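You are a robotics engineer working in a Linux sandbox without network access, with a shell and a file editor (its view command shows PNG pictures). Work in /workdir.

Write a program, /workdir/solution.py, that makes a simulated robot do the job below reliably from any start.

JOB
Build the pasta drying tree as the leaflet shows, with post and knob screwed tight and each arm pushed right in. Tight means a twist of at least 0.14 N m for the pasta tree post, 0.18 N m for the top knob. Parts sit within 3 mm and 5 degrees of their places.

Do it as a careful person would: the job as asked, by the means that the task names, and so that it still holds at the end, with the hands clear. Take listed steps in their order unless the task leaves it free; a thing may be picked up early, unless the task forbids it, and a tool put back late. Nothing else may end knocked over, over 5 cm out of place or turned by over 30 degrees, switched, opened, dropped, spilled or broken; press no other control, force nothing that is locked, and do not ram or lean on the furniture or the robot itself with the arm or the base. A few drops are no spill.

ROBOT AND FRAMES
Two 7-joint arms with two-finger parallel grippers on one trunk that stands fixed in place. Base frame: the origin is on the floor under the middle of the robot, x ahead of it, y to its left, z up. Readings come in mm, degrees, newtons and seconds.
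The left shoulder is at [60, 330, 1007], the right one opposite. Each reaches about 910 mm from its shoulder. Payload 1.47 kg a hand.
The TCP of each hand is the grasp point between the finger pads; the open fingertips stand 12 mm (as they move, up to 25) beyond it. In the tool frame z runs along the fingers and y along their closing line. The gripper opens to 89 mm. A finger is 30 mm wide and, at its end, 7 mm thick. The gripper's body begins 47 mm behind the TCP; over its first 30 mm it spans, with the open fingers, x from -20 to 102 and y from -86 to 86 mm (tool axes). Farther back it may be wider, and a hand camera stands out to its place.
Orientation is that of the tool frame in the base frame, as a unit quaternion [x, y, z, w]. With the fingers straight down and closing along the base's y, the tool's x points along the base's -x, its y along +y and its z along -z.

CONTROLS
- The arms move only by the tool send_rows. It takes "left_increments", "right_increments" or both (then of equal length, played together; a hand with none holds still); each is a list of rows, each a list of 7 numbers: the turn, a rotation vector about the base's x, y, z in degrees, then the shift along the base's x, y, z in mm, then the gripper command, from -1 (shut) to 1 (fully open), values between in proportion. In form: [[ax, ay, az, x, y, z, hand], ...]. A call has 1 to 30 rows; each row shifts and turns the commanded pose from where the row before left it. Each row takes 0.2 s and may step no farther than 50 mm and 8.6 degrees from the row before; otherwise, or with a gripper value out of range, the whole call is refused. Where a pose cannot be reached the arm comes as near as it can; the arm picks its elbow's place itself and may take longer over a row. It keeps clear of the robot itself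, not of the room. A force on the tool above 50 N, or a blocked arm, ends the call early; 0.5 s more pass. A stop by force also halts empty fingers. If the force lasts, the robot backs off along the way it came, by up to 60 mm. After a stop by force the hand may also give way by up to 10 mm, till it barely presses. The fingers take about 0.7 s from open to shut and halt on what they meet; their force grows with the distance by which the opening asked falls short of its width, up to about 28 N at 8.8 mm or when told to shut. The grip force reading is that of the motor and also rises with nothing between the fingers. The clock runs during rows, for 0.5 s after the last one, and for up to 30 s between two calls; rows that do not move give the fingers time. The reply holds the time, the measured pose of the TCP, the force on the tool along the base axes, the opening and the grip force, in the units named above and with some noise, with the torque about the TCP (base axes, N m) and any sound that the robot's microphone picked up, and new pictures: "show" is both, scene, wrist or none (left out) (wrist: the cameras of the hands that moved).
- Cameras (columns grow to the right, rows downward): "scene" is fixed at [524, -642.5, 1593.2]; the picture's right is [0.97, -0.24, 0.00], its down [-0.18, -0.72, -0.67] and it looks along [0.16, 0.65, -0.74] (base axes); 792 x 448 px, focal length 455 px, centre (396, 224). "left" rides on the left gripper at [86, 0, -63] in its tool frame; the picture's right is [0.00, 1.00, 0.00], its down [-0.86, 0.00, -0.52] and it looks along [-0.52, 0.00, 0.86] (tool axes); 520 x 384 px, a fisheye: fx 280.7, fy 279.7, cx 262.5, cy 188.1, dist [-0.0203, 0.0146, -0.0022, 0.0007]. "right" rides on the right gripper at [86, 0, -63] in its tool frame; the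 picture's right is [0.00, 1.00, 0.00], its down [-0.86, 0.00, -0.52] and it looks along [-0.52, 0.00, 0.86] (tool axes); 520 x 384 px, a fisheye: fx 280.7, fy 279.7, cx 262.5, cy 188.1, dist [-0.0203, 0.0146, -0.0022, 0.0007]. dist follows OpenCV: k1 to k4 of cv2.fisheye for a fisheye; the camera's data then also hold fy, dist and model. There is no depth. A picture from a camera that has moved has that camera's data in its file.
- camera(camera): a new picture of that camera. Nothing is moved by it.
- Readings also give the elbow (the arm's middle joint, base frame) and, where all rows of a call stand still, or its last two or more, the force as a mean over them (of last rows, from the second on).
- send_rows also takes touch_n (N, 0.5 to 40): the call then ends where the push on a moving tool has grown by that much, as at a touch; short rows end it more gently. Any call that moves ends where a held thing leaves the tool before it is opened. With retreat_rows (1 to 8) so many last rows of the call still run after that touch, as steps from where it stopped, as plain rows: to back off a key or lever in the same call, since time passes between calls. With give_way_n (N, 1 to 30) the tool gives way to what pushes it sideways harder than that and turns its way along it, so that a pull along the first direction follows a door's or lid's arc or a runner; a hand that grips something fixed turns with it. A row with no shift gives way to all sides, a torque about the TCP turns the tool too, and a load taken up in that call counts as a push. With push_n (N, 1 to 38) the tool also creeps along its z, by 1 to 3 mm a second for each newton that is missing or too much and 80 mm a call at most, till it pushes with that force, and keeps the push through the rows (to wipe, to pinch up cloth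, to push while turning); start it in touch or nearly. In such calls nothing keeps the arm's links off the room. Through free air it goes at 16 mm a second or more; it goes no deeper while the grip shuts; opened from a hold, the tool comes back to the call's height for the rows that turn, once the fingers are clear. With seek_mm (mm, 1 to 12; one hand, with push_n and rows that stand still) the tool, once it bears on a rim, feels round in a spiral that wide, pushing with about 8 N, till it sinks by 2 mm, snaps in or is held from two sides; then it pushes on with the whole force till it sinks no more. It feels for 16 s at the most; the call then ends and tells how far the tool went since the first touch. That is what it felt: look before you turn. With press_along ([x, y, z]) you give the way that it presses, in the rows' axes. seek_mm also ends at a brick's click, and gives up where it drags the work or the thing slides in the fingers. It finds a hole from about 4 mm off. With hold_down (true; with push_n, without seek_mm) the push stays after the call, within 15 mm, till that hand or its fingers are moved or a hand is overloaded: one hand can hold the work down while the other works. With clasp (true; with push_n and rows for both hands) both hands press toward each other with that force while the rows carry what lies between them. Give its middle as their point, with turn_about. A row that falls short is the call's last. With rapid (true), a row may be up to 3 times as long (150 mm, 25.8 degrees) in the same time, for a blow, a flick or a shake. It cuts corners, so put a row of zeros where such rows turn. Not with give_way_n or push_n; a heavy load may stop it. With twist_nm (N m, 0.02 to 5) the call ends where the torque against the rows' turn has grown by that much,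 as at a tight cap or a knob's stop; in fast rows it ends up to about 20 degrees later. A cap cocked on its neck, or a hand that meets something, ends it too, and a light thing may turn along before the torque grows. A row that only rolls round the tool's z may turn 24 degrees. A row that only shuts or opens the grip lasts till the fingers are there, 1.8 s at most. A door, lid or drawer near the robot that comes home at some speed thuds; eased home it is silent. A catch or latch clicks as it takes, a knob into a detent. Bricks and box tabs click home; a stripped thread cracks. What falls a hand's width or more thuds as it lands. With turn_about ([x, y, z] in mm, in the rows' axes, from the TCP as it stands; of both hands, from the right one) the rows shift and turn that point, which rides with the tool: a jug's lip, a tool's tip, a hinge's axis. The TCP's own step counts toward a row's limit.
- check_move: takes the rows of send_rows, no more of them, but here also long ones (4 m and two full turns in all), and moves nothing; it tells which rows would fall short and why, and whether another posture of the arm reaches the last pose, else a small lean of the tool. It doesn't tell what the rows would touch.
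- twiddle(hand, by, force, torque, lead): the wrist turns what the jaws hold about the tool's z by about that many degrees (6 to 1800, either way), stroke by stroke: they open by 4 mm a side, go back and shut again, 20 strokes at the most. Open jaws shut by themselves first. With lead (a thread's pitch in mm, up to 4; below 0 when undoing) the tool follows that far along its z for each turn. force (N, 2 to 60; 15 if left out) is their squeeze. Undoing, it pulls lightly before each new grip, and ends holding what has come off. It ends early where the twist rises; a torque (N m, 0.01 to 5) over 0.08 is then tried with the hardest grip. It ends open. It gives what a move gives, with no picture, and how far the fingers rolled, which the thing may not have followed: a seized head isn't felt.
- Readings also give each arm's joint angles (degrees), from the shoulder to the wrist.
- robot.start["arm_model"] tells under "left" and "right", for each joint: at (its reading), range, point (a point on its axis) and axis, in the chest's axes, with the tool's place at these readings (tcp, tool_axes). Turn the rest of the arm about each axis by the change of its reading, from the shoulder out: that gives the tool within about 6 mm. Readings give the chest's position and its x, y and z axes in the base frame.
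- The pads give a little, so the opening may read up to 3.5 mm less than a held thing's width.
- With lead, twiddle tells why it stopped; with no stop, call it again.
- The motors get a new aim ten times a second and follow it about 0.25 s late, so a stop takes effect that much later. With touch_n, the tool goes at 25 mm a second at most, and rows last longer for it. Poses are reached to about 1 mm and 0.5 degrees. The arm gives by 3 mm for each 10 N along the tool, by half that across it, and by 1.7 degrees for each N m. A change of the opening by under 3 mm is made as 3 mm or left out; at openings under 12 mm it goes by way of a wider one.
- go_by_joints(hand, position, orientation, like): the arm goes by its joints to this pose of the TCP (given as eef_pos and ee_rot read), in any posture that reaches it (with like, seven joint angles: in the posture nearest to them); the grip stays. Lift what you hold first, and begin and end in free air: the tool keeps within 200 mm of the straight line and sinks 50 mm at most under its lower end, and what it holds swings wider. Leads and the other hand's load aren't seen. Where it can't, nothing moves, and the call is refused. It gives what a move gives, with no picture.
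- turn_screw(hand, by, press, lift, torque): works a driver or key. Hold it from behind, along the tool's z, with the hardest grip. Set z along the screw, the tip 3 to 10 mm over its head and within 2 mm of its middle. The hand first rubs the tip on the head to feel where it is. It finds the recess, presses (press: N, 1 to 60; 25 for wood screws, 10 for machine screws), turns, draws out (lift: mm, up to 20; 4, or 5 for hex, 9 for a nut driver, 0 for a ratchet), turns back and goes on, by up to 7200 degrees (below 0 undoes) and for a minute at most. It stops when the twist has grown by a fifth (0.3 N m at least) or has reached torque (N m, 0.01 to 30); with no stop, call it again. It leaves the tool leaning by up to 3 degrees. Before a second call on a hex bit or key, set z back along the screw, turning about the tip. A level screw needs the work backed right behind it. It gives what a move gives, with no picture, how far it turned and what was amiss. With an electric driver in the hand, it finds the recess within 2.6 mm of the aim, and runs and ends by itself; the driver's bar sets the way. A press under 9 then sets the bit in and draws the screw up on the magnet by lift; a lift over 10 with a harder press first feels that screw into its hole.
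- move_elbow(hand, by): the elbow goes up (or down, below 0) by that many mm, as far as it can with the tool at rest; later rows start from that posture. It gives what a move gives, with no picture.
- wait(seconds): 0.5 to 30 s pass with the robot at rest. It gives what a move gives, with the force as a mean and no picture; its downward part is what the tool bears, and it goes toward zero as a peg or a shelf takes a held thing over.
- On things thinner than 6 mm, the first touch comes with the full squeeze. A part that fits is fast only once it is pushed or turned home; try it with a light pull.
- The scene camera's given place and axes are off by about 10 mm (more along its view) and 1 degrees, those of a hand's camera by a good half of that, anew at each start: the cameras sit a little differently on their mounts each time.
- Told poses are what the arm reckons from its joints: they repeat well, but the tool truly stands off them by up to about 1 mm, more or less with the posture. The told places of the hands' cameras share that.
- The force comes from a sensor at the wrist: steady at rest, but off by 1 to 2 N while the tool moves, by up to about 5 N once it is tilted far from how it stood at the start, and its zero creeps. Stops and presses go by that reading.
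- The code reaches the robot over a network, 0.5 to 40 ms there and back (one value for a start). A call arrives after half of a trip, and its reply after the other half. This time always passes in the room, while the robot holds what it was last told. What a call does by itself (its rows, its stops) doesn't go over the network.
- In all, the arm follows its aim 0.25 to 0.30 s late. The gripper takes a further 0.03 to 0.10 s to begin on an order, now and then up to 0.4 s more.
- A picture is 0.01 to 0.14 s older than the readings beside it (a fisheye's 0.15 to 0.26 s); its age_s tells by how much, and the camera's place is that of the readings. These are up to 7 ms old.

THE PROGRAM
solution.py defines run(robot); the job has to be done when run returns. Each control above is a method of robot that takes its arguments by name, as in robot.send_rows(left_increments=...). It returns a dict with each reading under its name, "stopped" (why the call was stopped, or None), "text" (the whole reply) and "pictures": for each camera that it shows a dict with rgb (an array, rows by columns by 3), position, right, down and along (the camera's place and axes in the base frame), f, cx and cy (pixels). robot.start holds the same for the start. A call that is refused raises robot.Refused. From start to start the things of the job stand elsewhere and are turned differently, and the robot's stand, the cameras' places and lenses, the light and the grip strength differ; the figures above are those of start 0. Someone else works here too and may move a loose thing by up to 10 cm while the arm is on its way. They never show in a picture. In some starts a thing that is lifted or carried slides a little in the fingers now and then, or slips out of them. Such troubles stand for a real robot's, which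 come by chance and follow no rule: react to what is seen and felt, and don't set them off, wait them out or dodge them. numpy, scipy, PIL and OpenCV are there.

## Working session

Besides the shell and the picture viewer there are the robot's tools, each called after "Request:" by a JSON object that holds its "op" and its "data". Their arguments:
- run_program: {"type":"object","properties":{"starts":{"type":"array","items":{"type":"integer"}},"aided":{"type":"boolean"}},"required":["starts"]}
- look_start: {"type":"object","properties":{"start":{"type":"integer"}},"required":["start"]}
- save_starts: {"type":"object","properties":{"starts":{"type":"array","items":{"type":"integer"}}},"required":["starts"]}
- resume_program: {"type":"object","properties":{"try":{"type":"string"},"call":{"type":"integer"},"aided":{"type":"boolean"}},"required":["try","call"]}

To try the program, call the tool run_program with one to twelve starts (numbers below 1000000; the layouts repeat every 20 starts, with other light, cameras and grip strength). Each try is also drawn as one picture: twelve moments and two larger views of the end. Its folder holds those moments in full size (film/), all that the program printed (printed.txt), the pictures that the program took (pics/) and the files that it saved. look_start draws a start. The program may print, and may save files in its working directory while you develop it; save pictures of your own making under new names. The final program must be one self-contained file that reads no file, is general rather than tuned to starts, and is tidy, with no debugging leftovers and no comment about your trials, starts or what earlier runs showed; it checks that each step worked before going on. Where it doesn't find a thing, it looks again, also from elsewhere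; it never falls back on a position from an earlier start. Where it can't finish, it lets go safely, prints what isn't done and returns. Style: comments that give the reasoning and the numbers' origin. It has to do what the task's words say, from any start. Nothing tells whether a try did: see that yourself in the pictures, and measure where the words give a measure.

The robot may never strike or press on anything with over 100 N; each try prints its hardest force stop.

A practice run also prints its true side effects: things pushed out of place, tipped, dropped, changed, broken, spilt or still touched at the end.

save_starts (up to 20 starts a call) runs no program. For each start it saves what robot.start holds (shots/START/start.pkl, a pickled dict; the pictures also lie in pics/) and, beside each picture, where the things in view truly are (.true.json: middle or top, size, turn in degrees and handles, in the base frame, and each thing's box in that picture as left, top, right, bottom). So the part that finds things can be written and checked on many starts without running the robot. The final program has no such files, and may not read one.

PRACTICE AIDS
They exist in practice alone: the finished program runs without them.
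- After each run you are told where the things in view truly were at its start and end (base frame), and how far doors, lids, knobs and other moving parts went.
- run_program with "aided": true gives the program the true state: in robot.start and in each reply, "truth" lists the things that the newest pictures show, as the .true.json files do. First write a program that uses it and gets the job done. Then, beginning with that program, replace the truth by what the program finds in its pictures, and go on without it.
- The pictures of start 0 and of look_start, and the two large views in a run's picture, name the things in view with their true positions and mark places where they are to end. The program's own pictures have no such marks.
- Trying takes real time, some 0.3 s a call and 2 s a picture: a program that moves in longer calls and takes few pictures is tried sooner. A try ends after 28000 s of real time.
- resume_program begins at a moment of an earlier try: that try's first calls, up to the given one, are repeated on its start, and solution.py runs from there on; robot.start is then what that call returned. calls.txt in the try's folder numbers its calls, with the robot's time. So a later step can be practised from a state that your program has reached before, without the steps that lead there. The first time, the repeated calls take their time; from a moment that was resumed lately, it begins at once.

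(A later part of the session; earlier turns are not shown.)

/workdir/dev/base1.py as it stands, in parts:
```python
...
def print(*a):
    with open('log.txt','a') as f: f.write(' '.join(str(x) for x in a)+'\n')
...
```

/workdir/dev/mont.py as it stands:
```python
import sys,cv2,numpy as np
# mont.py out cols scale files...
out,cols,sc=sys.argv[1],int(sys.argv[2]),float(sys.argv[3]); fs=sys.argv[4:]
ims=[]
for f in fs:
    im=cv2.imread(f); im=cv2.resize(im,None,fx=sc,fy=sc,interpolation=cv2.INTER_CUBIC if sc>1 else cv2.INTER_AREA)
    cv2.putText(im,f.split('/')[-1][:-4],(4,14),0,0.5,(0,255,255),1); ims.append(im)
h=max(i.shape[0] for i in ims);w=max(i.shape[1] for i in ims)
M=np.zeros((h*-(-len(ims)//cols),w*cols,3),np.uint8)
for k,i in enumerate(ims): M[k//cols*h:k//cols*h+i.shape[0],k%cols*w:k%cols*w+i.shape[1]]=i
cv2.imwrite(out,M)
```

```bash
cd /workdir; python - <<'E'
import pickle
d=pickle.load(open('runs/017_start8/cr3.pkl','rb'))
print({k:v for k,v in d['pic'].items() if k!='rgb'}); print({k:v for k,v in d['last'].items() if k!='truth'})
print(d['truth'][:3])
E
cat > dev/cal0.py <<'E'
import numpy as np, cv2, pickle, glob, sys
from scipy.optimize import least_squares
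from scipy.spatial.transform import Rotation as Rot
np.set_printoptions(precision=2,suppress=True,linewidth=200)
class View:
    def __init__(s,pic,m=np.zeros(6)):
        s.pic=pic; s.rgb=pic['rgb']; R=Rot.from_matrix(np.column_stack([pic['right'],pic['down'],pic['along']])).as_matrix()
        s.R0=R; s.p0=np.array(pic['position'],float)
        s.p=s.p0+R@m[:3]; s.R=R@Rot.from_rotvec(m[3:6],degrees=True).as_matrix()
        s.f=np.array([pic['f'],pic['fy']]); s.c=np.array([pic['cx'],pic['cy']]); s.k=np.array(pic['dist'])
    def bend(s,t):
        t2=t*t; k=s.k; return t*(1+t2*(k[0]+t2*(k[1]+t2*(k[2]+t2*k[3]))))
    def project(s,P):
        q=(P-s.p)@s.R; r=np.hypot(q[...,0],q[...,1])+1e-9
        return q[...,:2]*(s.bend(np.arctan2(r,q[...,2]))/r)[...,None]*s.f+s.c
    def local(s,px):
        q=(px-s.c)/s.f; r=np.hypot(q[...,0],q[...,1])+1e-9; t=r.copy()
        for _ in range(4): t=t+r-s.bend(t)
        return np.concatenate([q*(np.sin(t)/r)[...,None],np.cos(t)[...,None]],-1)
def feats(v,c,half=330,mm=1.0):
    g=np.arange(-half,half,mm); X,Y=np.meshgrid(c[0]+g,c[1]+g); P=np.stack([X,Y,np.full_like(X,740.)],-1)
    px=v.project(P).astype(np.float32)
    ok=np.full(v.rgb.shape[:2],255,np.uint8); ok[:4]=0;ok[-4:]=0;ok[:,:4]=0;ok[:,-4:]=0
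    cv2.fillPoly(ok,[np.array([[0,384],[0,350],[70,310],[110,225],[180,225],[185,384]]),np.array([[520,384],[520,350],[450,310],[410,225],[345,225],[340,384]])],0)
    im=cv2.remap(v.rgb,px[...,0],px[...,1],cv2.INTER_CUBIC); m=cv2.remap(ok,px[...,0],px[...,1],cv2.INTER_NEAREST)
    return im,m,P,px
def match(a,b):
    (A,ma,P,pa),(B,mb,_,pb)=a,b
    def hp(I):
        g=np.log(cv2.cvtColor(I,cv2.COLOR_RGB2GRAY).astype(np.float32)+20); return cv2.GaussianBlur(g,(0,0),1.0)-cv2.GaussianBlur(g,(0,0),6)
    ga,gb=hp(A),hp(B); W,S=14,22
    m=cv2.erode(ma,np.ones((2*W+9,)*2,np.uint8))&cv2.erode(mb,np.ones((2*W+21,)*2,np.uint8)); e=W+S+1; m[:e]=0;m[-e:]=0;m[:,:e]=0;m[:,-e:]=0
    pts=cv2.goodFeaturesToTrack(ga,400,0.002,12,mask=m,blockSize=15)
    out=[]
    if pts is None: return np.zeros((0,4))
    for x,y in pts[:,0].astype(int):
        r=cv2.matchTemplate(gb[y-W-S:y+W+S+1,x-W-S:x+W+S+1],ga[y-W:y+W+1,x-W:x+W+1],cv2.TM_CCOEFF_NORMED)
        _,top,_,(i,j)=cv2.minMaxLoc(r)
        if top<0.8 or not(0<i<2*S and 0<j<2*S): continue
        n=r[j-1:j+2,i-1:i+2].astype(float); g=np.array([n[1,2]-n[1,0],n[2,1]-n[0,1]])/2
        h=(n[2,2]+n[0,0]-n[0,2]-n[2,0])/4; H=-np.array([[n[1,2]+n[1,0]-2*n[1,1],h],[h,n[2,1]+n[0,1]-2*n[1,1]]])
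        if np.linalg.eigvalsh(H)[0]<0.01: continue
        d=np.linalg.solve(H,g)+(i-S,j-S)
        out.append([*pa[y,x],*cv2.getRectSubPix(pb[...,0].copy(),(1,1),(x+d[0],y+d[1]))[0],*cv2.getRectSubPix(pb[...,1].copy(),(1,1),(x+d[0],y+d[1]))[0]])
    return np.array(out).reshape(-1,4)
def calib(pics,c,free=False,m=np.zeros(6)):
    vs=[View(p,m) for p in pics]; F=[feats(v,c) for v in vs]; M=[]
    for i in range(len(vs)):
        for j in range(i):
            q=match(F[i],F[j]); M.append((i,j,q))
    def res(x,full=False):
        vs=[View(p,x[:6]) for p in pics]
        if free:
            for v in vs: v.f=v.f*(1+x[7]/100); v.c=v.c+x[8:10]
        out=[]
        for i,j,q in M:
            a=vs[i].local(q[:,:2])@vs[i].R.T; b=vs[j].local(q[:,2:])@vs[j].R.T
            z=740+x[6]
            out.append((vs[i].p+a*((z-vs[i].p[2])/a[:,2:])-vs[j].p-b*((z-vs[j].p[2])/b[:,2:]))[:,:2])
        return np.concatenate(out).ravel()
    x=np.r_[m,np.zeros(4 if free else 1)]
    for sc in(3,1,0.4): x=least_squares(res,x,loss='cauchy',f_scale=sc).x
    r=np.linalg.norm(res(x).reshape(-1,2),axis=1)
    return x,len(r),np.mean(r<1),np.median(r)
if __name__=='__main__':
  for d in sorted(glob.glob('runs/01[67]_start*'),key=lambda s:int(s.split('start')[1]))[:int(sys.argv[1])]:
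    for h,s in(('l',1),('r',-1)):
        pics=[pickle.load(open(f'{d}/c{h}{i}.pkl','rb'))['pic'] for i in range(6)]
        x,n,f,med=calib(pics,(720,s*200))
        x2,n,f,med=calib(pics,(720,s*200),m=x[:6])
        x3,n3,f3,med3=calib(pics,(720,s*200),m=x[:6],free=True)
        print(d[5:],h,x,x2,n,round(f,2),round(med,2),'|',x3,round(f3,2),round(med3,2),flush=True)
E
time python dev/cal0.py 5
```

```text
{'position': array([ 681.3, -220.2,  995.8]), 'right': array([ 0.0027, -1.    ,  0.003 ]), 'down': array([-1.    , -0.0027,  0.004 ]), 'along': array([-0.004, -0.003, -1.   ]), 'f': 280.7, 'cx': 262.5, 'cy': 188.1, 'fy': 279.7, 'dist': array([-0.0203,  0.0146, -0.0022,  0.0007]), 'model': 'fisheye', 'age_s': 0.173}
{'stopped': None, 'text': "time: 30.7\nleft_eef_pos: [520.8, 329.6, 1051.9]\nleft_ee_rot: [0.963, 0.0, 0.269, -0.002]\nleft_ft_force: [-0.1, 0.0, 0.1]\nleft_mean force: [0.1, -0.05, -0.05]\nleft_torque: [-0.01, -0.02, 0.0]\nleft_finger_gap: 88.8\nleft_grasp_force: 0.0\nleft_joint angles: [145.4, 29.2, -148.7, 138.3, 26.2, 37.9, -19.1]\nleft_elbow: [-10.1, 249.0, 1285.0]\nright_eef_pos: [639.3, -220.7, 897.1]\nright_ee_rot: [0.964, 0.002, 0.266, 0.0]\nright_ft_force: [0.3, 0.2, 0.1]\nright_mean force: [0.0, 0.11, 0.2]\nright_torque: [-0.01, 0.01, -0.02]\nright_finger_gap: 88.8\nright_grasp_force: 0.1\nright_joint angles: [75.8, 31.4, -64.5, 121.8, 54.3, 20.6, -25.6]\nright_elbow: [148.1, -175.0, 1245.0]\nright joints allow a turn about the tool's z of: [210.0, -220.0]\nchest position: [-0.0, -0.1, 1007.2]\nchest axes: [[1.0, 0.0, 0.0], [0.0, 1.0, 0.0], [0.0, 0.0, 1.0]]", 'time': 30.7, 'left_eef_pos': [520.8, 329.6, 1051.9], 'left_ee_rot': [0.963, 0.0, 0.269, -0.002], 'left_ft_force': [-0.1, 0.0, 0.1], 'left_torque': [-0.01, -0.02, 0.0], 'left_finger_gap':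 88.8, 'left_grasp_force': 0.0, 'left_joint angles': [145.4, 29.2, -148.7, 138.3, 26.2, 37.9, -19.1], 'left_elbow': [-10.1, 249.0, 1285.0], 'right_eef_pos': [639.3, -220.7, 897.1], 'right_ee_rot': [0.964, 0.002, 0.266, 0.0], 'right_ft_force': [0.3, 0.2, 0.1], 'right_torque': [-0.01, 0.01, -0.02], 'right_finger_gap': 88.8, 'right_grasp_force': 0.1, 'right_joint angles': [75.8, 31.4, -64.5, 121.8, 54.3, 20.6, -25.6], 'right_elbow': [148.1, -175.0, 1245.0], 'chest position': [-0.0, -0.1, 1007.2], 'chest axes': [[1.0, 0.0, 0.0], [0.0, 1.0, 0.0], [0.0, 0.0, 1.0]], 'arm_model': {'left': {'at': [72.74, -23.5, -42.07, 119.66, -15.78, 78.59, -143.65], 'range': [[-175.0, 175.0], [-116.0, 118.0], [-175.0, 175.0], [-3.0, 181.0], [-175.0, 175.0], [-95.0, 178.0], [-175.0, 175.0]], 'point': [[60.0, 330.0, 0.0], [60.0, 330.0, 0.0], [25.3, 441.6, 268.7], [69.5, 417.9, 284.2], [364.5, 227.3, 290.0], [364.5, 227.3, 290.0], [425.8, 182.2, 193.1]], 'axis': [[0.0, 0.0, -1.0], [0.955, 0.2966, 0.0], [0.1183, -0.3807, -0.9171], [0.5266, 0.807, -0.2671], [-0.79, 0.5807, 0.1967], [0.5922, 0.8058, -0.0005], [-0.0006, 0.001, 1.0]], 'slides': [False, False, False, False, False, False, False], 'tcp': [425.8, 182.1, 43.3], 'tool_axes': [[-1.0, -0.0007, -0.0006], [-0.0007, 1.0, -0.001], [0.0006, -0.001, -1.0]]}, 'right': {'at': [56.29, -24.21, -18.95, 119.42, -7.78, 83.66, -140.23], 'range': [[-175.0, 175.0], [-116.0, 118.0], [-175.0, 175.0], [-3.0, 181.0], [-175.0, 175.0], [-95.0, 178.0], [-175.0, 175.0]], 'point': [[60.0, -330.0, 0.0], [60.0, -330.0, 0.0], [-6.7, -430.0, 267.2], [32.6, -401.8, 287.6], [307.5, -186.7, 326.2], [307.5, -186.7, 326.2], [366.0, -138.1, 229.2]], 'axis': [[0.0, 0.0, 1.0], [-0.8318, 0.555, 0.0], [-0.2276, -0.3412, 0.912], [-0.6223, 0.7713, 0.1332], [0.7642, 0.6356, -0.1101],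 [-0.6396, 0.7687, -0.0013], [0.0011, -0.0008, -1.0]], 'slides': [False, False, False, False, False, False, False], 'tcp': [366.2, -138.3, 79.4], 'tool_axes': [[-1.0, 0.0002, -0.0011], [0.0002, 1.0, -0.0008], [0.0011, -0.0008, -1.0]]}}, 'left_mean force': [0.1, -0.05, -0.05], 'right_mean force': [0.0, 0.11, 0.2], "left joints allow a turn about the tool's z of": [140.0, -220.0], "right joints allow a turn about the tool's z of": [210.0, -220.0]}
[{'name': 'pasta tree foot', 'centre': [641.0, 103.0, 761.0], 'size': [200.0, 200.0, 42.0], 'yaw': 57.0, 'tilt': 0, 'foot_top_z': [740.0, 782.0]}, {'name': 'six-sided hub', 'centre': [586.0, -128.0, 757.0], 'size': [56.0, 65.0, 26.0], 'yaw': -87.0, 'tilt': 0, 'foot_top_z': [744.0, 770.0]}, {'name': 'long drying arm', 'centre': [670.0, 540.0, 761.0], 'size': [190.0, 10.0, 10.0], 'yaw': 3.0, 'tilt': 10, 'foot_top_z': [755.0, 767.0]}]
016_start1 l [ 0.77  0.68 -2.66  0.13  0.29  0.14 24.14] [ 0.79  0.69 -2.88  0.13  0.28  0.14 24.22] 683 0.19 2.52 | [ 0.91 -0.02 -3.86  1.1   0.44  0.28 23.81  0.89  0.91 -5.18] 0.2 2.45
016_start1 r [ 1.13 -2.27 -9.27 -0.53 -0.21 -0.22 20.69] [ 1.   -1.95 -9.83 -0.48 -0.19 -0.27 21.23] 575 0.15 3.81 | [ 0.77 -2.57 -9.36 -0.07 -1.53 -0.67 20.45  1.83 -6.62 -2.62] 0.17 3.8
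016_start2 l [-10.39  -1.82  -1.29  -0.24  -0.14   0.92  23.7 ] [-10.58  -1.87  -1.82  -0.24  -0.15   0.91  23.66] 899 0.13 3.59 | [-10.04  -1.64  -3.11  -0.09  -0.19   0.87  22.37   1.85  -0.06  -0.54] 0.13 3.6
016_start2 r [-2.55 -1.35 -8.77 -0.31 -0.5   0.04 14.8 ] [-2.37 -1.2  -8.57 -0.3  -0.52  0.03 14.72] 496 0.09 4.62 | [-2.68 -1.4  -8.05 -0.03 -0.79  0.   14.79 -0.18 -1.47 -1.35] 0.09 4.68
016_start3 l [-2.15 -2.59  3.68 -0.01 -0.21 -0.74 22.01] [-1.94 -2.53  3.1   0.01 -0.24 -0.8  22.2 ] 1193 0.13 6.36 | [    2.28    -0.56   -59.24   -52.07   -14.62    42.89     4.65 35954.19 11910.12 90497.81] 1.0 0.3
016_start3 r [ 4.72  5.74  4.88  0.16 -0.23  0.18 18.67] [ 5.12  5.46  6.63  0.11 -0.27 -0.3  20.59] 541 0.17 3.73 | [ 5.26  5.11  6.36  0.48 -0.13 -0.4  20.18  1.38  0.88 -2.03] 0.17 3.63
016_start4 l [ 2.04  4.37  1.19 -0.56  0.53 -0.21  0.59] [ 2.    4.48  1.7  -0.57  0.54 -0.21  0.09] 1184 0.19 4.09 | [ 1.99  4.35  1.5  -0.36  0.56 -0.23  0.09  0.15  0.06 -1.06] 0.19 4.08
016_start4 r [ 2.64  1.69  2.9   0.03  0.38  0.05 18.88] [ 2.73  1.94  2.11  0.06  0.37  0.09 18.63] 547 0.1 4.18 | [ 2.83  2.39  2.05 -0.26  0.18  0.01 18.66  0.08 -0.78  1.83] 0.12 4.07
016_start5 l [-1.33 -4.92  2.59 -0.5   0.44 -0.49 23.44] [-1.41 -5.03  3.23 -0.52  0.45 -0.51 23.43] 952 0.2 3.45 | [-0.8  -5.22  1.09  0.28  0.99 -0.54 22.82  1.57  3.16 -3.96] 0.21 3.34
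016_start5 r [ 0.46  2.97 -9.43  0.09 -0.13 -0.36 20.76] [ 0.74  3.08 -8.29  0.11 -0.16 -0.46 21.26] 631 0.17 3.53 | [ 1.01  3.   -9.73 -0.11  0.46 -0.34 20.88  1.54  3.22  1.05] 0.18 3.57
real	0m43.981s
user	1m2.829s
sys	0m0.816s
```

```bash
cd /workdir; cat > dev/crop.py <<'E'
import sys,cv2,numpy as np
# crop.py out cols scale file:x:y:w:h ...
out,cols,sc=sys.argv[1],int(sys.argv[2]),float(sys.argv[3]); ims=[]
for a in sys.argv[4:]:
    f,*b=a.split(':'); x,y,w,h=map(int,b); im=cv2.imread(f)[y:y+h,x:x+w]
    ims.append(cv2.resize(im,None,fx=sc,fy=sc,interpolation=cv2.INTER_CUBIC))
h=max(i.shape[0] for i in ims);w=max(i.shape[1] for i in ims)
M=np.zeros((h*-(-len(ims)//cols),w*cols,3),np.uint8)
for k,i in enumerate(ims): M[k//cols*h:k//cols*h+i.shape[0],k%cols*w:k%cols*w+i.shape[1]]=i
cv2.imwrite(out,M)
E
python dev/mont.py v/a.png 4 0.75 runs/017_start7/{fl,fr,j0post_h0,j0post_g,j0post_u,j1six_l,j1six_u,j2spacer_l,j2spacer_u,j3square_u,j4knob_l,j4knob_u}.png; ls runs/00[7-9]_start0/*.png runs/01[0-5]_start0/*.png | grep -v film | tr '\n' ' '
```

```text
runs/007_start0/p0.png runs/007_start0/p1.png runs/007_start0/p2.png runs/007_start0/q0.png runs/007_start0/q1.png runs/007_start0/q2.png runs/007_start0/r0.png runs/007_start0/r1.png runs/007_start0/r2.png runs/007_start0/s0.png runs/007_start0/s1.png runs/007_start0/s2.png runs/007_start0/t0.png runs/007_start0/t1.png runs/007_start0/t2.png runs/008_start0/a2.png runs/008_start0/a3.png runs/008_start0/p0.png runs/008_start0/q0.png runs/008_start0/r0.png runs/008_start0/s0.png runs/008_start0/t0.png runs/009_start0/a2.png runs/009_start0/a3.png runs/009_start0/s0.png runs/009_start0/t0.png runs/010_start0/tmp.png runs/011_start0/p0.png runs/011_start0/p1.png runs/011_start0/p2.png runs/011_start0/p3.png runs/011_start0/q0.png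 runs/011_start0/q1.png runs/011_start0/q2.png runs/011_start0/q3.png runs/011_start0/q4.png runs/011_start0/q5.png runs/011_start0/q6.png runs/011_start0/q7.png runs/011_start0/q8.png runs/011_start0/r0.png runs/011_start0/s0.png runs/011_start0/tmp.png runs/012_start0/q0.png runs/012_start0/q1.png runs/012_start0/q2.png runs/012_start0/q3.png runs/012_start0/tmp.png runs/013_start0/q0.png runs/013_start0/s0.png runs/013_start0/tmp.png runs/014_start0/q0.png runs/014_start0/q1.png runs/014_start0/s0.png runs/014_start0/tmp.png runs/015_start0/q0.png runs/015_start0/q1.png runs/015_start0/q2.png runs/015_start0/q3.png runs/015_start0/q4.png runs/015_start0/s0.png runs/015_start0/tmp.png 
```

View /workdir/v/a.png

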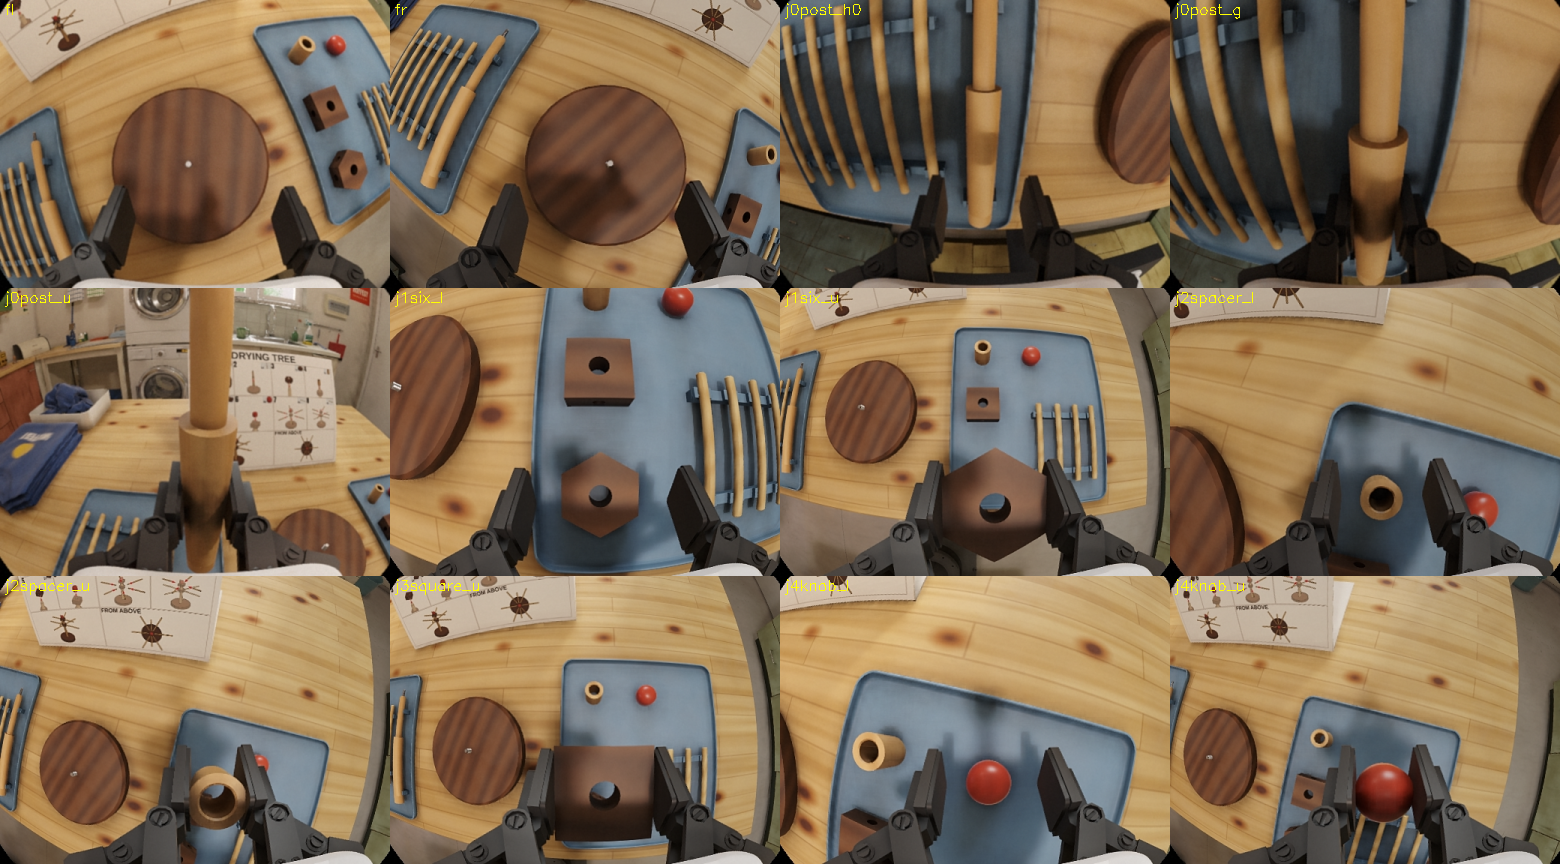

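```bash
cd /workdir; python dev/mont.py v/a.png 4 0.75 runs/007_start0/{p0,q0,q1,r0,r1,s0,t0}.png runs/009_start0/{a2,a3}.png runs/011_start0/{p0,p1,q0,q4,q8}.png runs/015_start0/{q0,q2}.png
```

```text
(no output)
```

View /workdir/v/a.png

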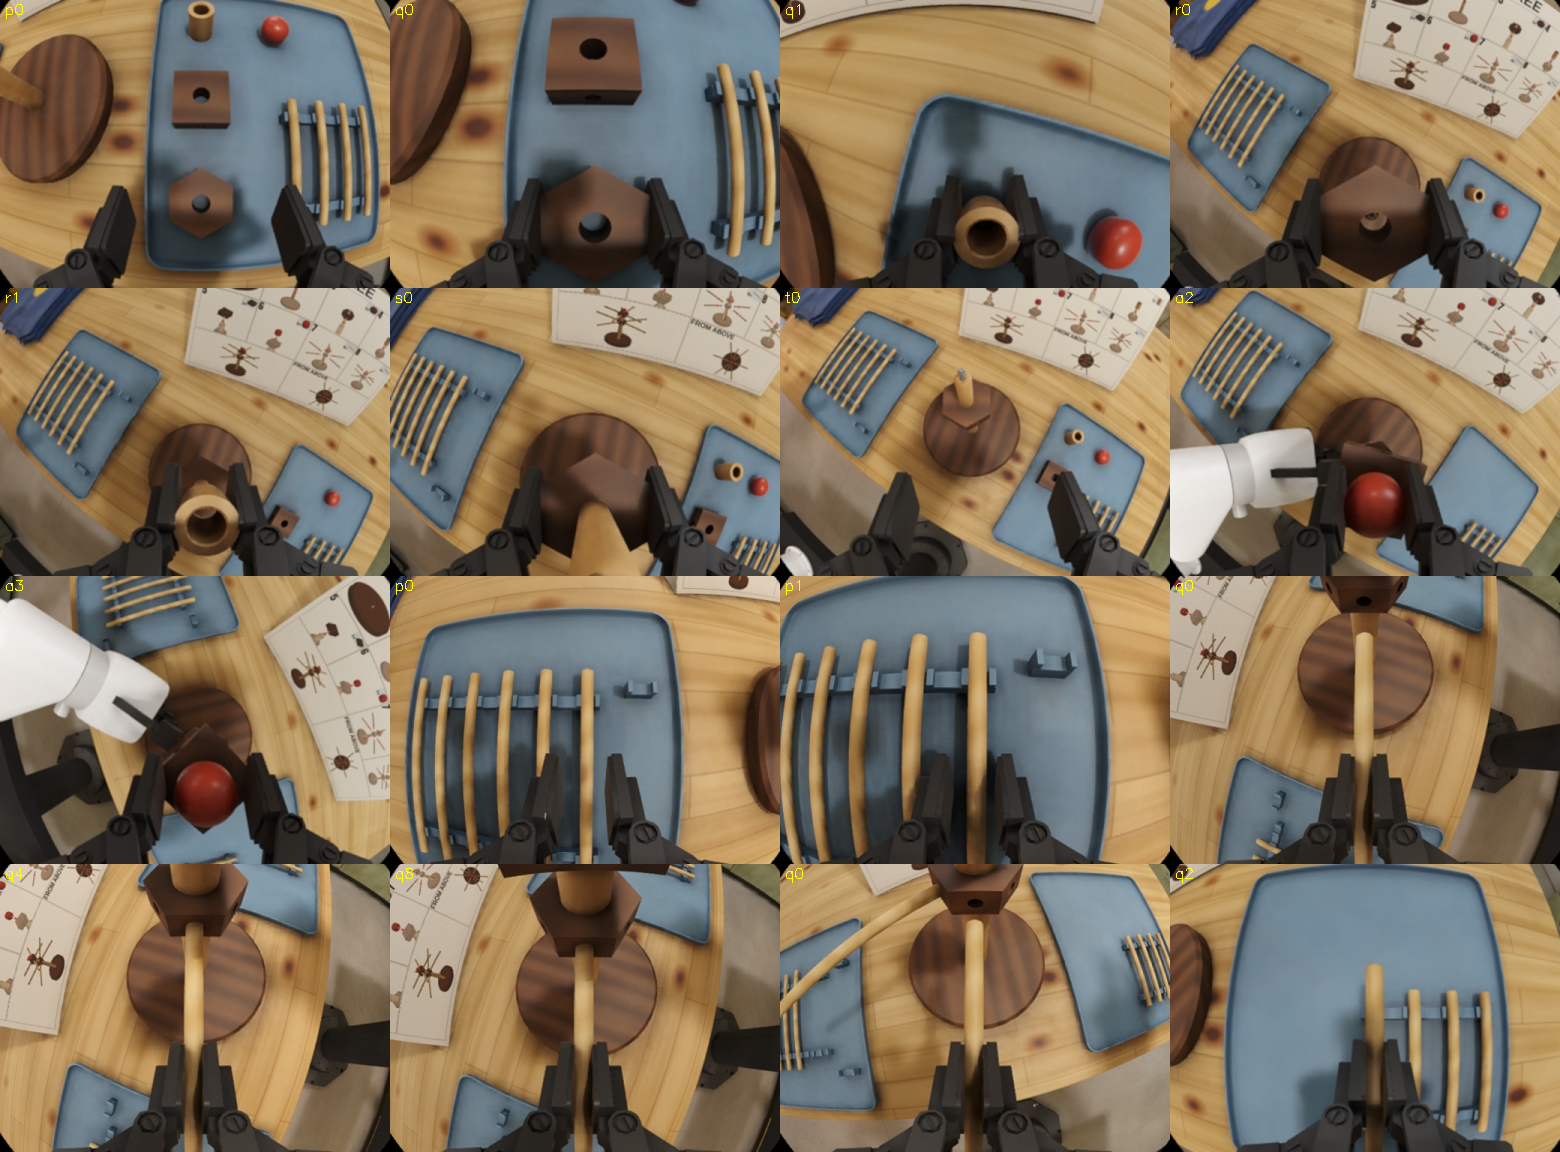

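```bash
cd /workdir; D=runs/017_start8; python dev/crop.py v/a.png 3 4 $D/cr3.png:0:130:130:130 $D/cl1.png:330:110:130:130 $D/j7short_g.png:190:0:130:130 runs/011_start0/q0.png:195:0:130:130 runs/015_start0/q0.png:195:0:130:130 $D/cl3.png:90:30:130:130 runs/011_start0/q4.png:195:0:130:130 runs/007_start0/q1.png:390:255:130:128 $D/j7short_g.png:200:120:130:130; python dev/mont.py v/b.png 3 1 runs/015_start0/{q1,q3,q4}.png runs/011_start0/{p2,p3,r0}.png
```

```text
(no output)
```

View /workdir/v/a.png

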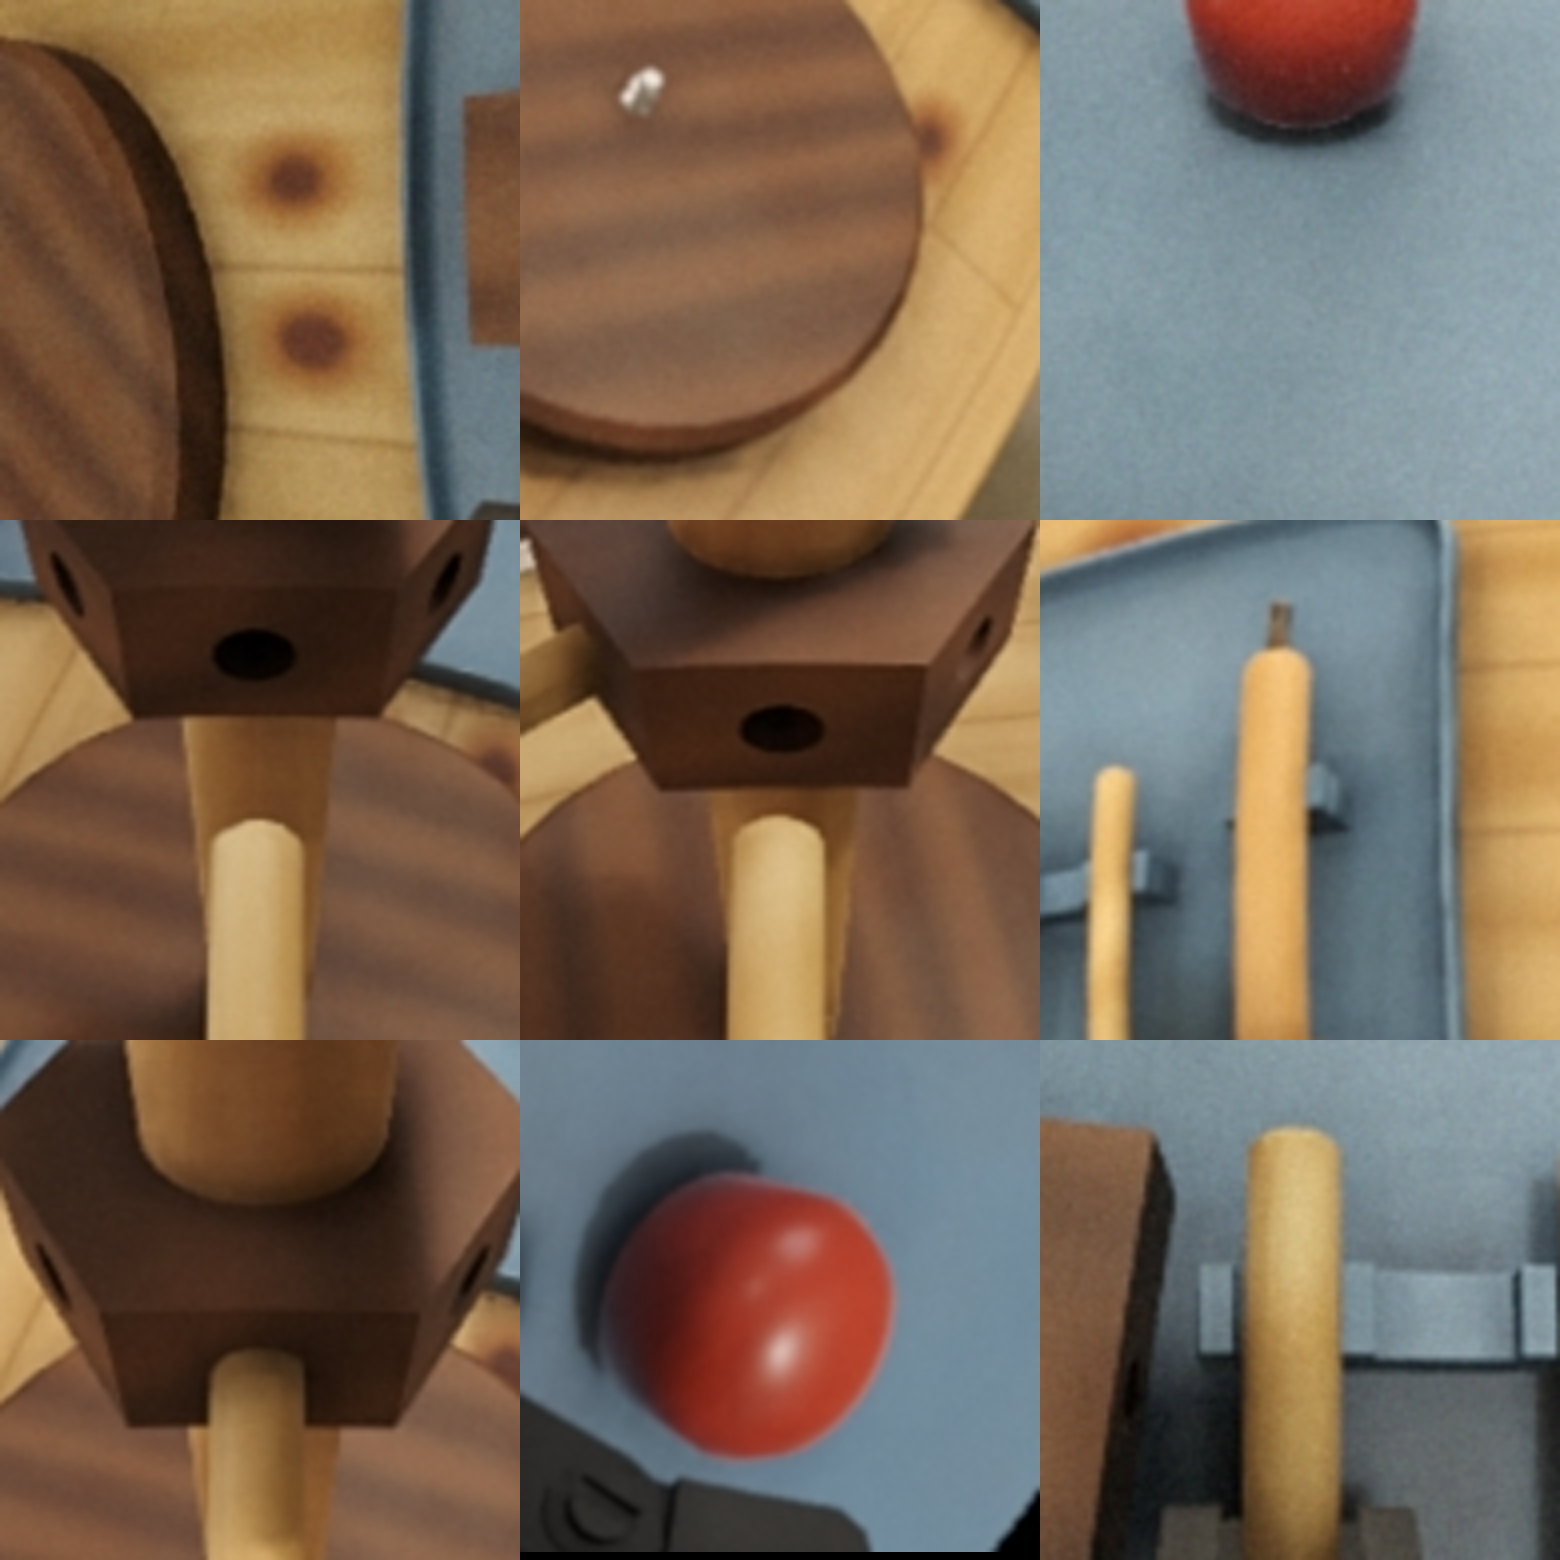

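View /workdir/v/b.png

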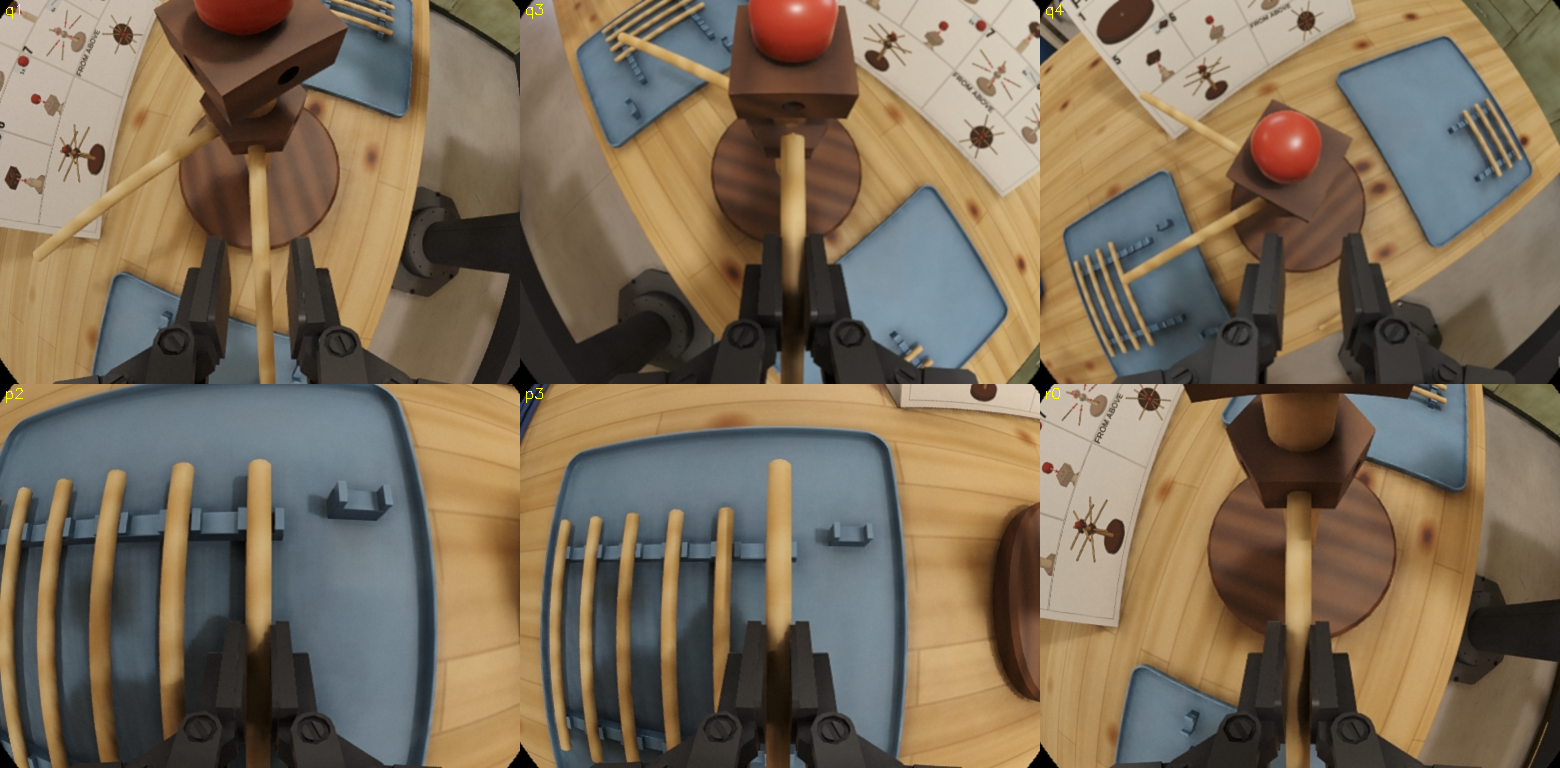

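```bash
mkdir -p /workdir/src; cd /workdir; cat > src/a_geo.py <<'E'
import cv2
import numpy as np
from scipy.spatial.transform import Rotation

UP = np.array([0.0, 0.0, 1.0])
LEFT, RIGHT = "left", "right"


# ---------------------------------------------------------------- geometry

def vec(*values):
    return np.array(values, float)


def norm(v):
    return float(np.linalg.norm(v))


def unit(v):
    return np.asarray(v, float) / np.linalg.norm(v, axis=-1, keepdims=True)


def turn(axis, degrees):
    return Rotation.from_rotvec(np.asarray(axis, float) * degrees, degrees=True).as_matrix()


def turn_between(R_from, R_to):
    """Rotation vector (degrees, base axes) that takes one orientation to the other."""
    return Rotation.from_matrix(R_to @ R_from.T).as_rotvec(degrees=True)


def heading(azimuth):
    return vec(np.cos(np.radians(azimuth)), np.sin(np.radians(azimuth)), 0)


def azimuth_of(v):
    return float(np.degrees(np.arctan2(v[1], v[0])))


def wrap(angle, period=360.0):
    return (angle + period / 2) % period - period / 2


def at_height(p, z):
    return vec(p[0], p[1], z)


def lean(azimuth, tilt):
    """Tool orientation: fingers down, leaning `tilt` towards `azimuth`, closing level,
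    with the camera on the upper, forward side."""
    return turn(UP, azimuth) @ turn([0, 1, 0], -tilt) @ np.diag([1.0, -1.0, -1.0])


class Pose:
    def __init__(self, p, R=np.eye(3)):
        self.p, self.R = np.array(p, float), np.array(R, float)

    def __call__(self, points):
        return np.asarray(points, float) @ self.R.T + self.p

    def __mul__(self, other):
        return Pose(self(other.p), self.R @ other.R)

    def inverse(self):
        return Pose(-self.p @ self.R, self.R.T)

    def shifted(self, by):
        return Pose(self.p + by, self.R)

    def nudged(self, twist):
        """Shifted by twist[:3] (mm) and turned about its origin by twist[3:] (degrees)."""
        return Pose(self.p + twist[:3], turn(twist[3:], 1) @ self.R)

    def swung(self, centre, degrees):
        """Turned about the vertical line through `centre`."""
        R = turn(UP, degrees)
        return Pose(centre + R @ (self.p - centre), R @ self.R)

    @property
    def yaw(self):
        return azimuth_of(self.R[:, 0])

    @property
    def axis(self):
        return self.R[:, 2]


def standing(p, yaw=0.0):
    return Pose(p, turn(UP, yaw))


def lying(p, azimuth):
    """A part's pose with its axis level, pointing to `azimuth`."""
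    return Pose(p, turn(UP, azimuth) @ turn([0, 1, 0], 90))

E
cat > dev/vis0.py <<'E'
exec(open('/workdir/src/a_geo.py').read())
import pickle,glob,sys
np.set_printoptions(precision=2,suppress=True,linewidth=200)
def ring(radius, z, n=48, phase=0.0):
    a = np.radians(phase + np.arange(n) * 360 / n)
    return np.column_stack([radius * np.cos(a), radius * np.sin(a), np.full(n, float(z))])
def lathe(*profile, n=48):
    return np.vstack([ring(r, z, n) for r, z in profile])
def box(xs,ys,zs): return np.array([(x,y,z) for x in xs for y in ys for z in zs],float)
class View:
    def __init__(self, picture, tool, gap, mount=np.zeros(6)):
        self.rgb = picture["rgb"]; self.tool=tool; self.gap=gap
        axes = np.column_stack([picture[k] for k in ("right", "down", "along")])
        self.told = Pose(picture["position"], Rotation.from_matrix(axes).as_matrix())
        self.focal = vec(picture["f"], picture["fy"]); self.centre = vec(picture["cx"], picture["cy"]); self.dist = np.array(picture["dist"])
        self.remount(mount)
        r, g, b = cv2.split(cv2.GaussianBlur(self.rgb.astype(np.float32), (0, 0), 0.7))
        self.tones = cv2.merge([r - b, r - g, 0.2 * (r + g + b)])
    def remount(self, mount):
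        self.eye = self.told * Pose(mount[:3], turn(mount[3:6], 1))
    def bend(self, t):
        return t * (1 + np.polyval([*self.dist[::-1], 0], t * t))
    def project(self, points):
        q = (points - self.eye.p) @ self.eye.R
        r = np.hypot(q[..., 0], q[..., 1]) + 1e-9
        return q[..., :2] * (self.bend(np.arctan2(r, q[..., 2])) / r)[..., None] * self.focal + self.centre
    def rays(self, pixels):
        q = (np.asarray(pixels, float) - self.centre) / self.focal
        r = np.hypot(q[..., 0], q[..., 1]) + 1e-9
        t = r.copy()
        for _ in range(4): t += r - self.bend(t)
        return np.concatenate([q * (np.sin(t) / r)[..., None], np.cos(t)[..., None]], -1) @ self.eye.R.T
    def on_level(self, pixels, z):
        d = self.rays(pixels); return self.eye.p + d * ((z - self.eye.p[2]) / d[..., 2:])
    def hull(self, corners):
        d=unit(corners-self.eye.p); a=unit(d.mean(0)); u=unit(np.cross(self.eye.R[:,1],a)); v=np.cross(a,u)
        flat=np.column_stack([d@u,d@v])/np.maximum(d@a,0.05)[:,None]
        return cv2.convexHull((1000*flat).astype(np.float32),returnPoints=False)[:,0]
    def along(self, loop, step=3.0):
        """Evenly spread points along a closed polygon: index of side, share"""
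        px=self.project(loop); length=np.linalg.norm(np.roll(px,-1,0)-px,axis=1)+1e-9; end=np.cumsum(length)
        s=np.arange(step/2,end[-1],step); i=np.searchsorted(end,s); return i,1-(end[i]-s)/length[i]
    def edges(self, px, normal, reach):
        s=np.arange(-reach-1.5,reach+1.6,0.5)
        grid=(px[:,None]+s[:,None]*normal[:,None]).astype(np.float32)
        prof=cv2.remap(self.tones,grid[...,0],grid[...,1],cv2.INTER_LINEAR,borderMode=cv2.BORDER_REPLICATE)
        g=np.linalg.norm(prof[:,3:]-prof[:,:-3],axis=2); s=(s[3:]+s[:-3])/2
        peak=(g[:,1:-1]>=g[:,:-2])&(g[:,1:-1]>g[:,2:])
        k=np.argmax(peak*g[:,1:-1]/(1+(s[1:-1]/reach)**2),1)+1; n=np.arange(len(px))
        a,b,c=g[n,k-1],g[n,k],g[n,k+1]
        return s[k]+0.25*np.clip((a-c)/np.minimum(a-2*b+c,-1e-6),-1,1), b*peak[n,k-1]
def load(f,mount=np.zeros(6),hand=None):
    d=pickle.load(open(f,'rb')); l=d['last']
    h=min(('left','right'),key=lambda h:norm(np.array(l[h+'_eef_pos'])-d['pic']['position']))
    if isinstance(mount,dict): mount=mount[h]
    v=View(d['pic'],Pose(l[h+'_eef_pos'],Rotation.from_quat(l[h+'_ee_rot']).as_matrix()),l[h+'_finger_gap'],mount); v.truth=d['truth']; v.hand=h; v.name=f; return v
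def true(v,n): return [x for x in v.truth if n in x['name']]
RUNS=sorted(glob.glob('runs/01[67]_start*'),key=lambda s:int(s.split('start')[1]))
E
cat > dev/cal1.py <<'E'
exec(open('dev/vis0.py').read())
from scipy.optimize import least_squares
def foot(d): return lathe((100+d[0],0),(100+d[0],23+d[1]),(95+d[2],28),n=96)
def fingers(v):
    m=np.zeros((384,520),np.uint8)
    cv2.fillPoly(m,[np.array([[0,384],[0,340],[70,310],[100,225],[190,225],[195,384]]),np.array([[520,384],[520,340],[450,310],[420,225],[335,225],[330,384]])],1)
    m[:5]=1;m[-25:]=1;m[:,:5]=1;m[:,-5:]=1
    return m
def run(d,h,free):
    vs=[load(f'{d}/c{h}{i}.pkl') for i in range(6)]+[load(f'{d}/f{h}.pkl')]
    c=vec(*true(vs[-1],'foot')[0]['centre']); x=np.r_[np.zeros(6),c[:2],np.zeros(6)]
    def setv(x):
        for v in vs:
            v.remount(x[:6]); v.focal=vec(280.7,279.7)*(1+x[11]/100); v.centre=vec(262.5,188.1)+x[12:14]
    for reach in(14,8,4,2,2):
        setv(x); obs=[]
        W=foot(x[8:11])+vec(x[6],x[7],740)
        for v in vs:
            idx=v.hull(W); i,s=v.along(W[idx]); a,b=idx[i],np.roll(idx,-1)[i]
            P=W[a]+(W[b]-W[a])*s[:,None]; px=v.project(P); t=unit(v.project(P+0.1*unit(W[b]-W[a]))-px); n=t[:,::-1]*[1,-1]
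            q=np.clip(px.astype(int),0,[519,383]); ok=(fingers(v)[q[:,1],q[:,0]]==0)&(P[:,2]>(745 if reach<5 else 0))
            if ok.sum()<5: continue
            o,g=v.edges(px[ok],n[ok],reach); k=g>10
            obs.append((v,a[ok][k],b[ok][k],s[ok][k],(px[ok]+o[:,None]*n[ok])[k],n[ok][k]))
        fr=free if reach<5 else list(range(8))
        def res(y):
            z=x.copy(); z[fr]=y; setv(z); W=foot(z[8:11])+vec(z[6],z[7],740)
            return np.concatenate([((v.project(W[a]+(W[b]-W[a])*s[:,None])-e)*n).sum(1) for v,a,b,s,e,n in obs])
        r=least_squares(res,x[fr],loss='cauchy',f_scale=max(0.3,reach/6)); x[fr]=r.x
    e=res(x[fr]); sd=np.sqrt(np.diag(np.linalg.pinv(r.jac.T@r.jac)))*0.2
    print(d[5:],h,x[:6],x[6:8]-c[:2],x[8:],len(e),np.median(abs(e)).round(3),sd if d==RUNS[0] else '',flush=True)
for d in RUNS[:int(sys.argv[1])]:
    for h in 'lr': run(d,h,eval(sys.argv[2]))
E
python dev/cal1.py 5 "list(range(8))";python dev/cal1.py 8 "list(range(14))"
```

```text
016_start1 l [ 3.48  0.32 -1.36  0.04 -0.19 -0.11] [-0.69 -0.36] [0. 0. 0. 0. 0. 0.] 657 0.164 [0.12 0.13 0.05 0.02 0.02 0.01 0.08 0.05]
016_start1 r [ 1.57 -1.74 -9.58 -0.42 -0.16 -0.1 ] [ 1.07 -0.92] [0. 0. 0. 0. 0. 0.] 423 0.142 [0.14 0.18 0.05 0.02 0.02 0.01 0.13 0.07]
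016_start2 l [-9.59 -1.77 -1.21 -0.2  -0.27  0.49] [ 0.74 -0.8 ] [0. 0. 0. 0. 0. 0.] 575 0.14 
016_start2 r [-2.74 -0.83 -5.77 -0.26 -0.46  0.43] [ 1.57 -1.62] [0. 0. 0. 0. 0. 0.] 447 0.138 
016_start3 l [-3.51  0.56  2.39  0.55  0.1  -0.7 ] [-0.84 -0.86] [0. 0. 0. 0. 0. 0.] 558 0.24 
016_start3 r [2.87 5.87 3.18 0.17 0.04 0.43] [ 0.7  -0.11] [0. 0. 0. 0. 0. 0.] 427 0.151 
016_start4 l [ 4.84  1.65  1.   -0.9  -0.   -0.11] [0.54 0.37] [0. 0. 0. 0. 0. 0.] 786 0.225 
016_start4 r [0.8  2.77 5.88 0.1  0.55 0.34] [0.52 0.49] [0. 0. 0. 0. 0. 0.] 376 0.138 
016_start5 l [ 0.54 -3.4   1.16 -0.29  0.12 -0.38] [ 0.12 -0.14] [0. 0. 0. 0. 0. 0.] 483 0.168 
016_start5 r [ -0.49   3.25 -14.62   0.17   0.05  -0.12] [ 1.34 -0.89] [0. 0. 0. 0. 0. 0.] 403 0.147 
016_start1 l [ 2.92  0.97 -0.7  -0.98 -0.37 -0.01] [-0.64  0.14] [-0.27  0.    0.08 -0.03 -1.02  5.38] 657 0.157 [0.24 0.16 0.34 0.13 0.14 0.03 0.07 0.08 0.05 0.16 0.15 0.12 0.72 0.67]
016_start1 r [-0.03 -1.33 -7.19 -1.48 -0.15 -0.38] [ 0.85 -0.95] [-0.12 -0.15 -0.36 -0.65 -1.27  5.16] 424 0.127 [0.49 0.32 0.42 0.17 0.15 0.05 0.16 0.23 0.09 0.28 0.32 0.15 0.81 0.91]
016_start2 l [-9.38 -1.09 -2.67 -0.15  0.67  0.62] [ 0.47 -0.93] [-0.22  1.17  0.82  0.28  4.44  0.36] 575 0.151 
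016_start2 r [-4.1  -1.35 -5.58  0.09 -0.66  0.44] [ 1.3  -1.11] [-0.11  1.36  1.1  -0.43 -1.75 -2.03] 448 0.13 
016_start3 l [ 2.11 -1.64  8.06 -0.33 -0.12 -0.46] [-0.64 -1.88] [ 1.06 -1.81 -0.53 -2.13  3.31  2.54] 558 0.174 
016_start3 r [ 3.1   6.41  5.73  0.21 -0.03  0.48] [ 0.5  -0.65] [-0.52 -0.5  -1.05 -0.35 -0.49 -0.2 ] 428 0.113 
016_start4 l [ 4.35  3.38  1.94 -1.27  0.31 -0.01] [0.09 0.72] [-0.66 -0.99 -1.5   0.52  0.97  2.86] 787 0.133 
016_start4 r [ 0.62 -0.04  7.19  1.34  1.44  0.75] [1.72 0.51] [ 0.15  0.65  0.91 -0.72  3.3  -7.41] 379 0.104 
016_start5 l [-0.74 -3.16  1.28 -0.37 -0.26 -0.41] [0.27 0.41] [-0.17 -0.46 -0.35  0.22 -2.56  0.43] 482 0.171 
016_start5 r [ -0.97   4.54 -12.92  -0.12  -0.74  -0.23] [ 0.68 -0.66] [-0.26 -1.16 -1.64  0.01 -3.79  1.9 ] 400 0.128 
016_start6 l [ 8.05 -4.09 10.78 -0.2   0.37  0.25] [-0.42 -0.76] [ 0.12  0.25  0.95 -0.48  3.34 -0.69] 344 0.122 
016_start6 r [ 0.44  1.98 -4.59  0.2   0.59 -0.34] [-0.73  0.43] [ 0.96  0.15  1.83 -1.55  2.34 -0.45] 719 0.139 
017_start7 l [-1.81 -4.41 -8.45 -1.55  0.27 -0.23] [-0.53  0.19] [-0.43  0.55 -0.89 -0.95  4.18  5.88] 451 0.133 
017_start7 r [-10.36  -0.37   2.92   0.21   1.26   0.25] [-0.81  0.64] [-0.11 -0.66 -0.51 -1.29  4.28 -1.46] 500 0.114 
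017_start8 l [ 0.28  4.58  1.21 -0.02  0.02  0.9 ] [ 0.24 -0.15] [ 0.11 -1.14 -1.19  0.25  1.46  3.52] 667 0.192 
017_start8 r [-2.29 -3.36 13.43  0.45  0.84  0.2 ] [ 2.11 -0.63] [-0.38  0.07 -0.63 -1.29  0.9  -2.48] 310 0.126 
```

```bash
cd /workdir; D=runs/017_start7; python dev/crop.py v/a.png 1 3 $D/fl.png:0:210:520:174 $D/j5long_h0.png:0:210:520:174 runs/017_start9/fr.png:0:210:520:174
```

```text
(no output)
```

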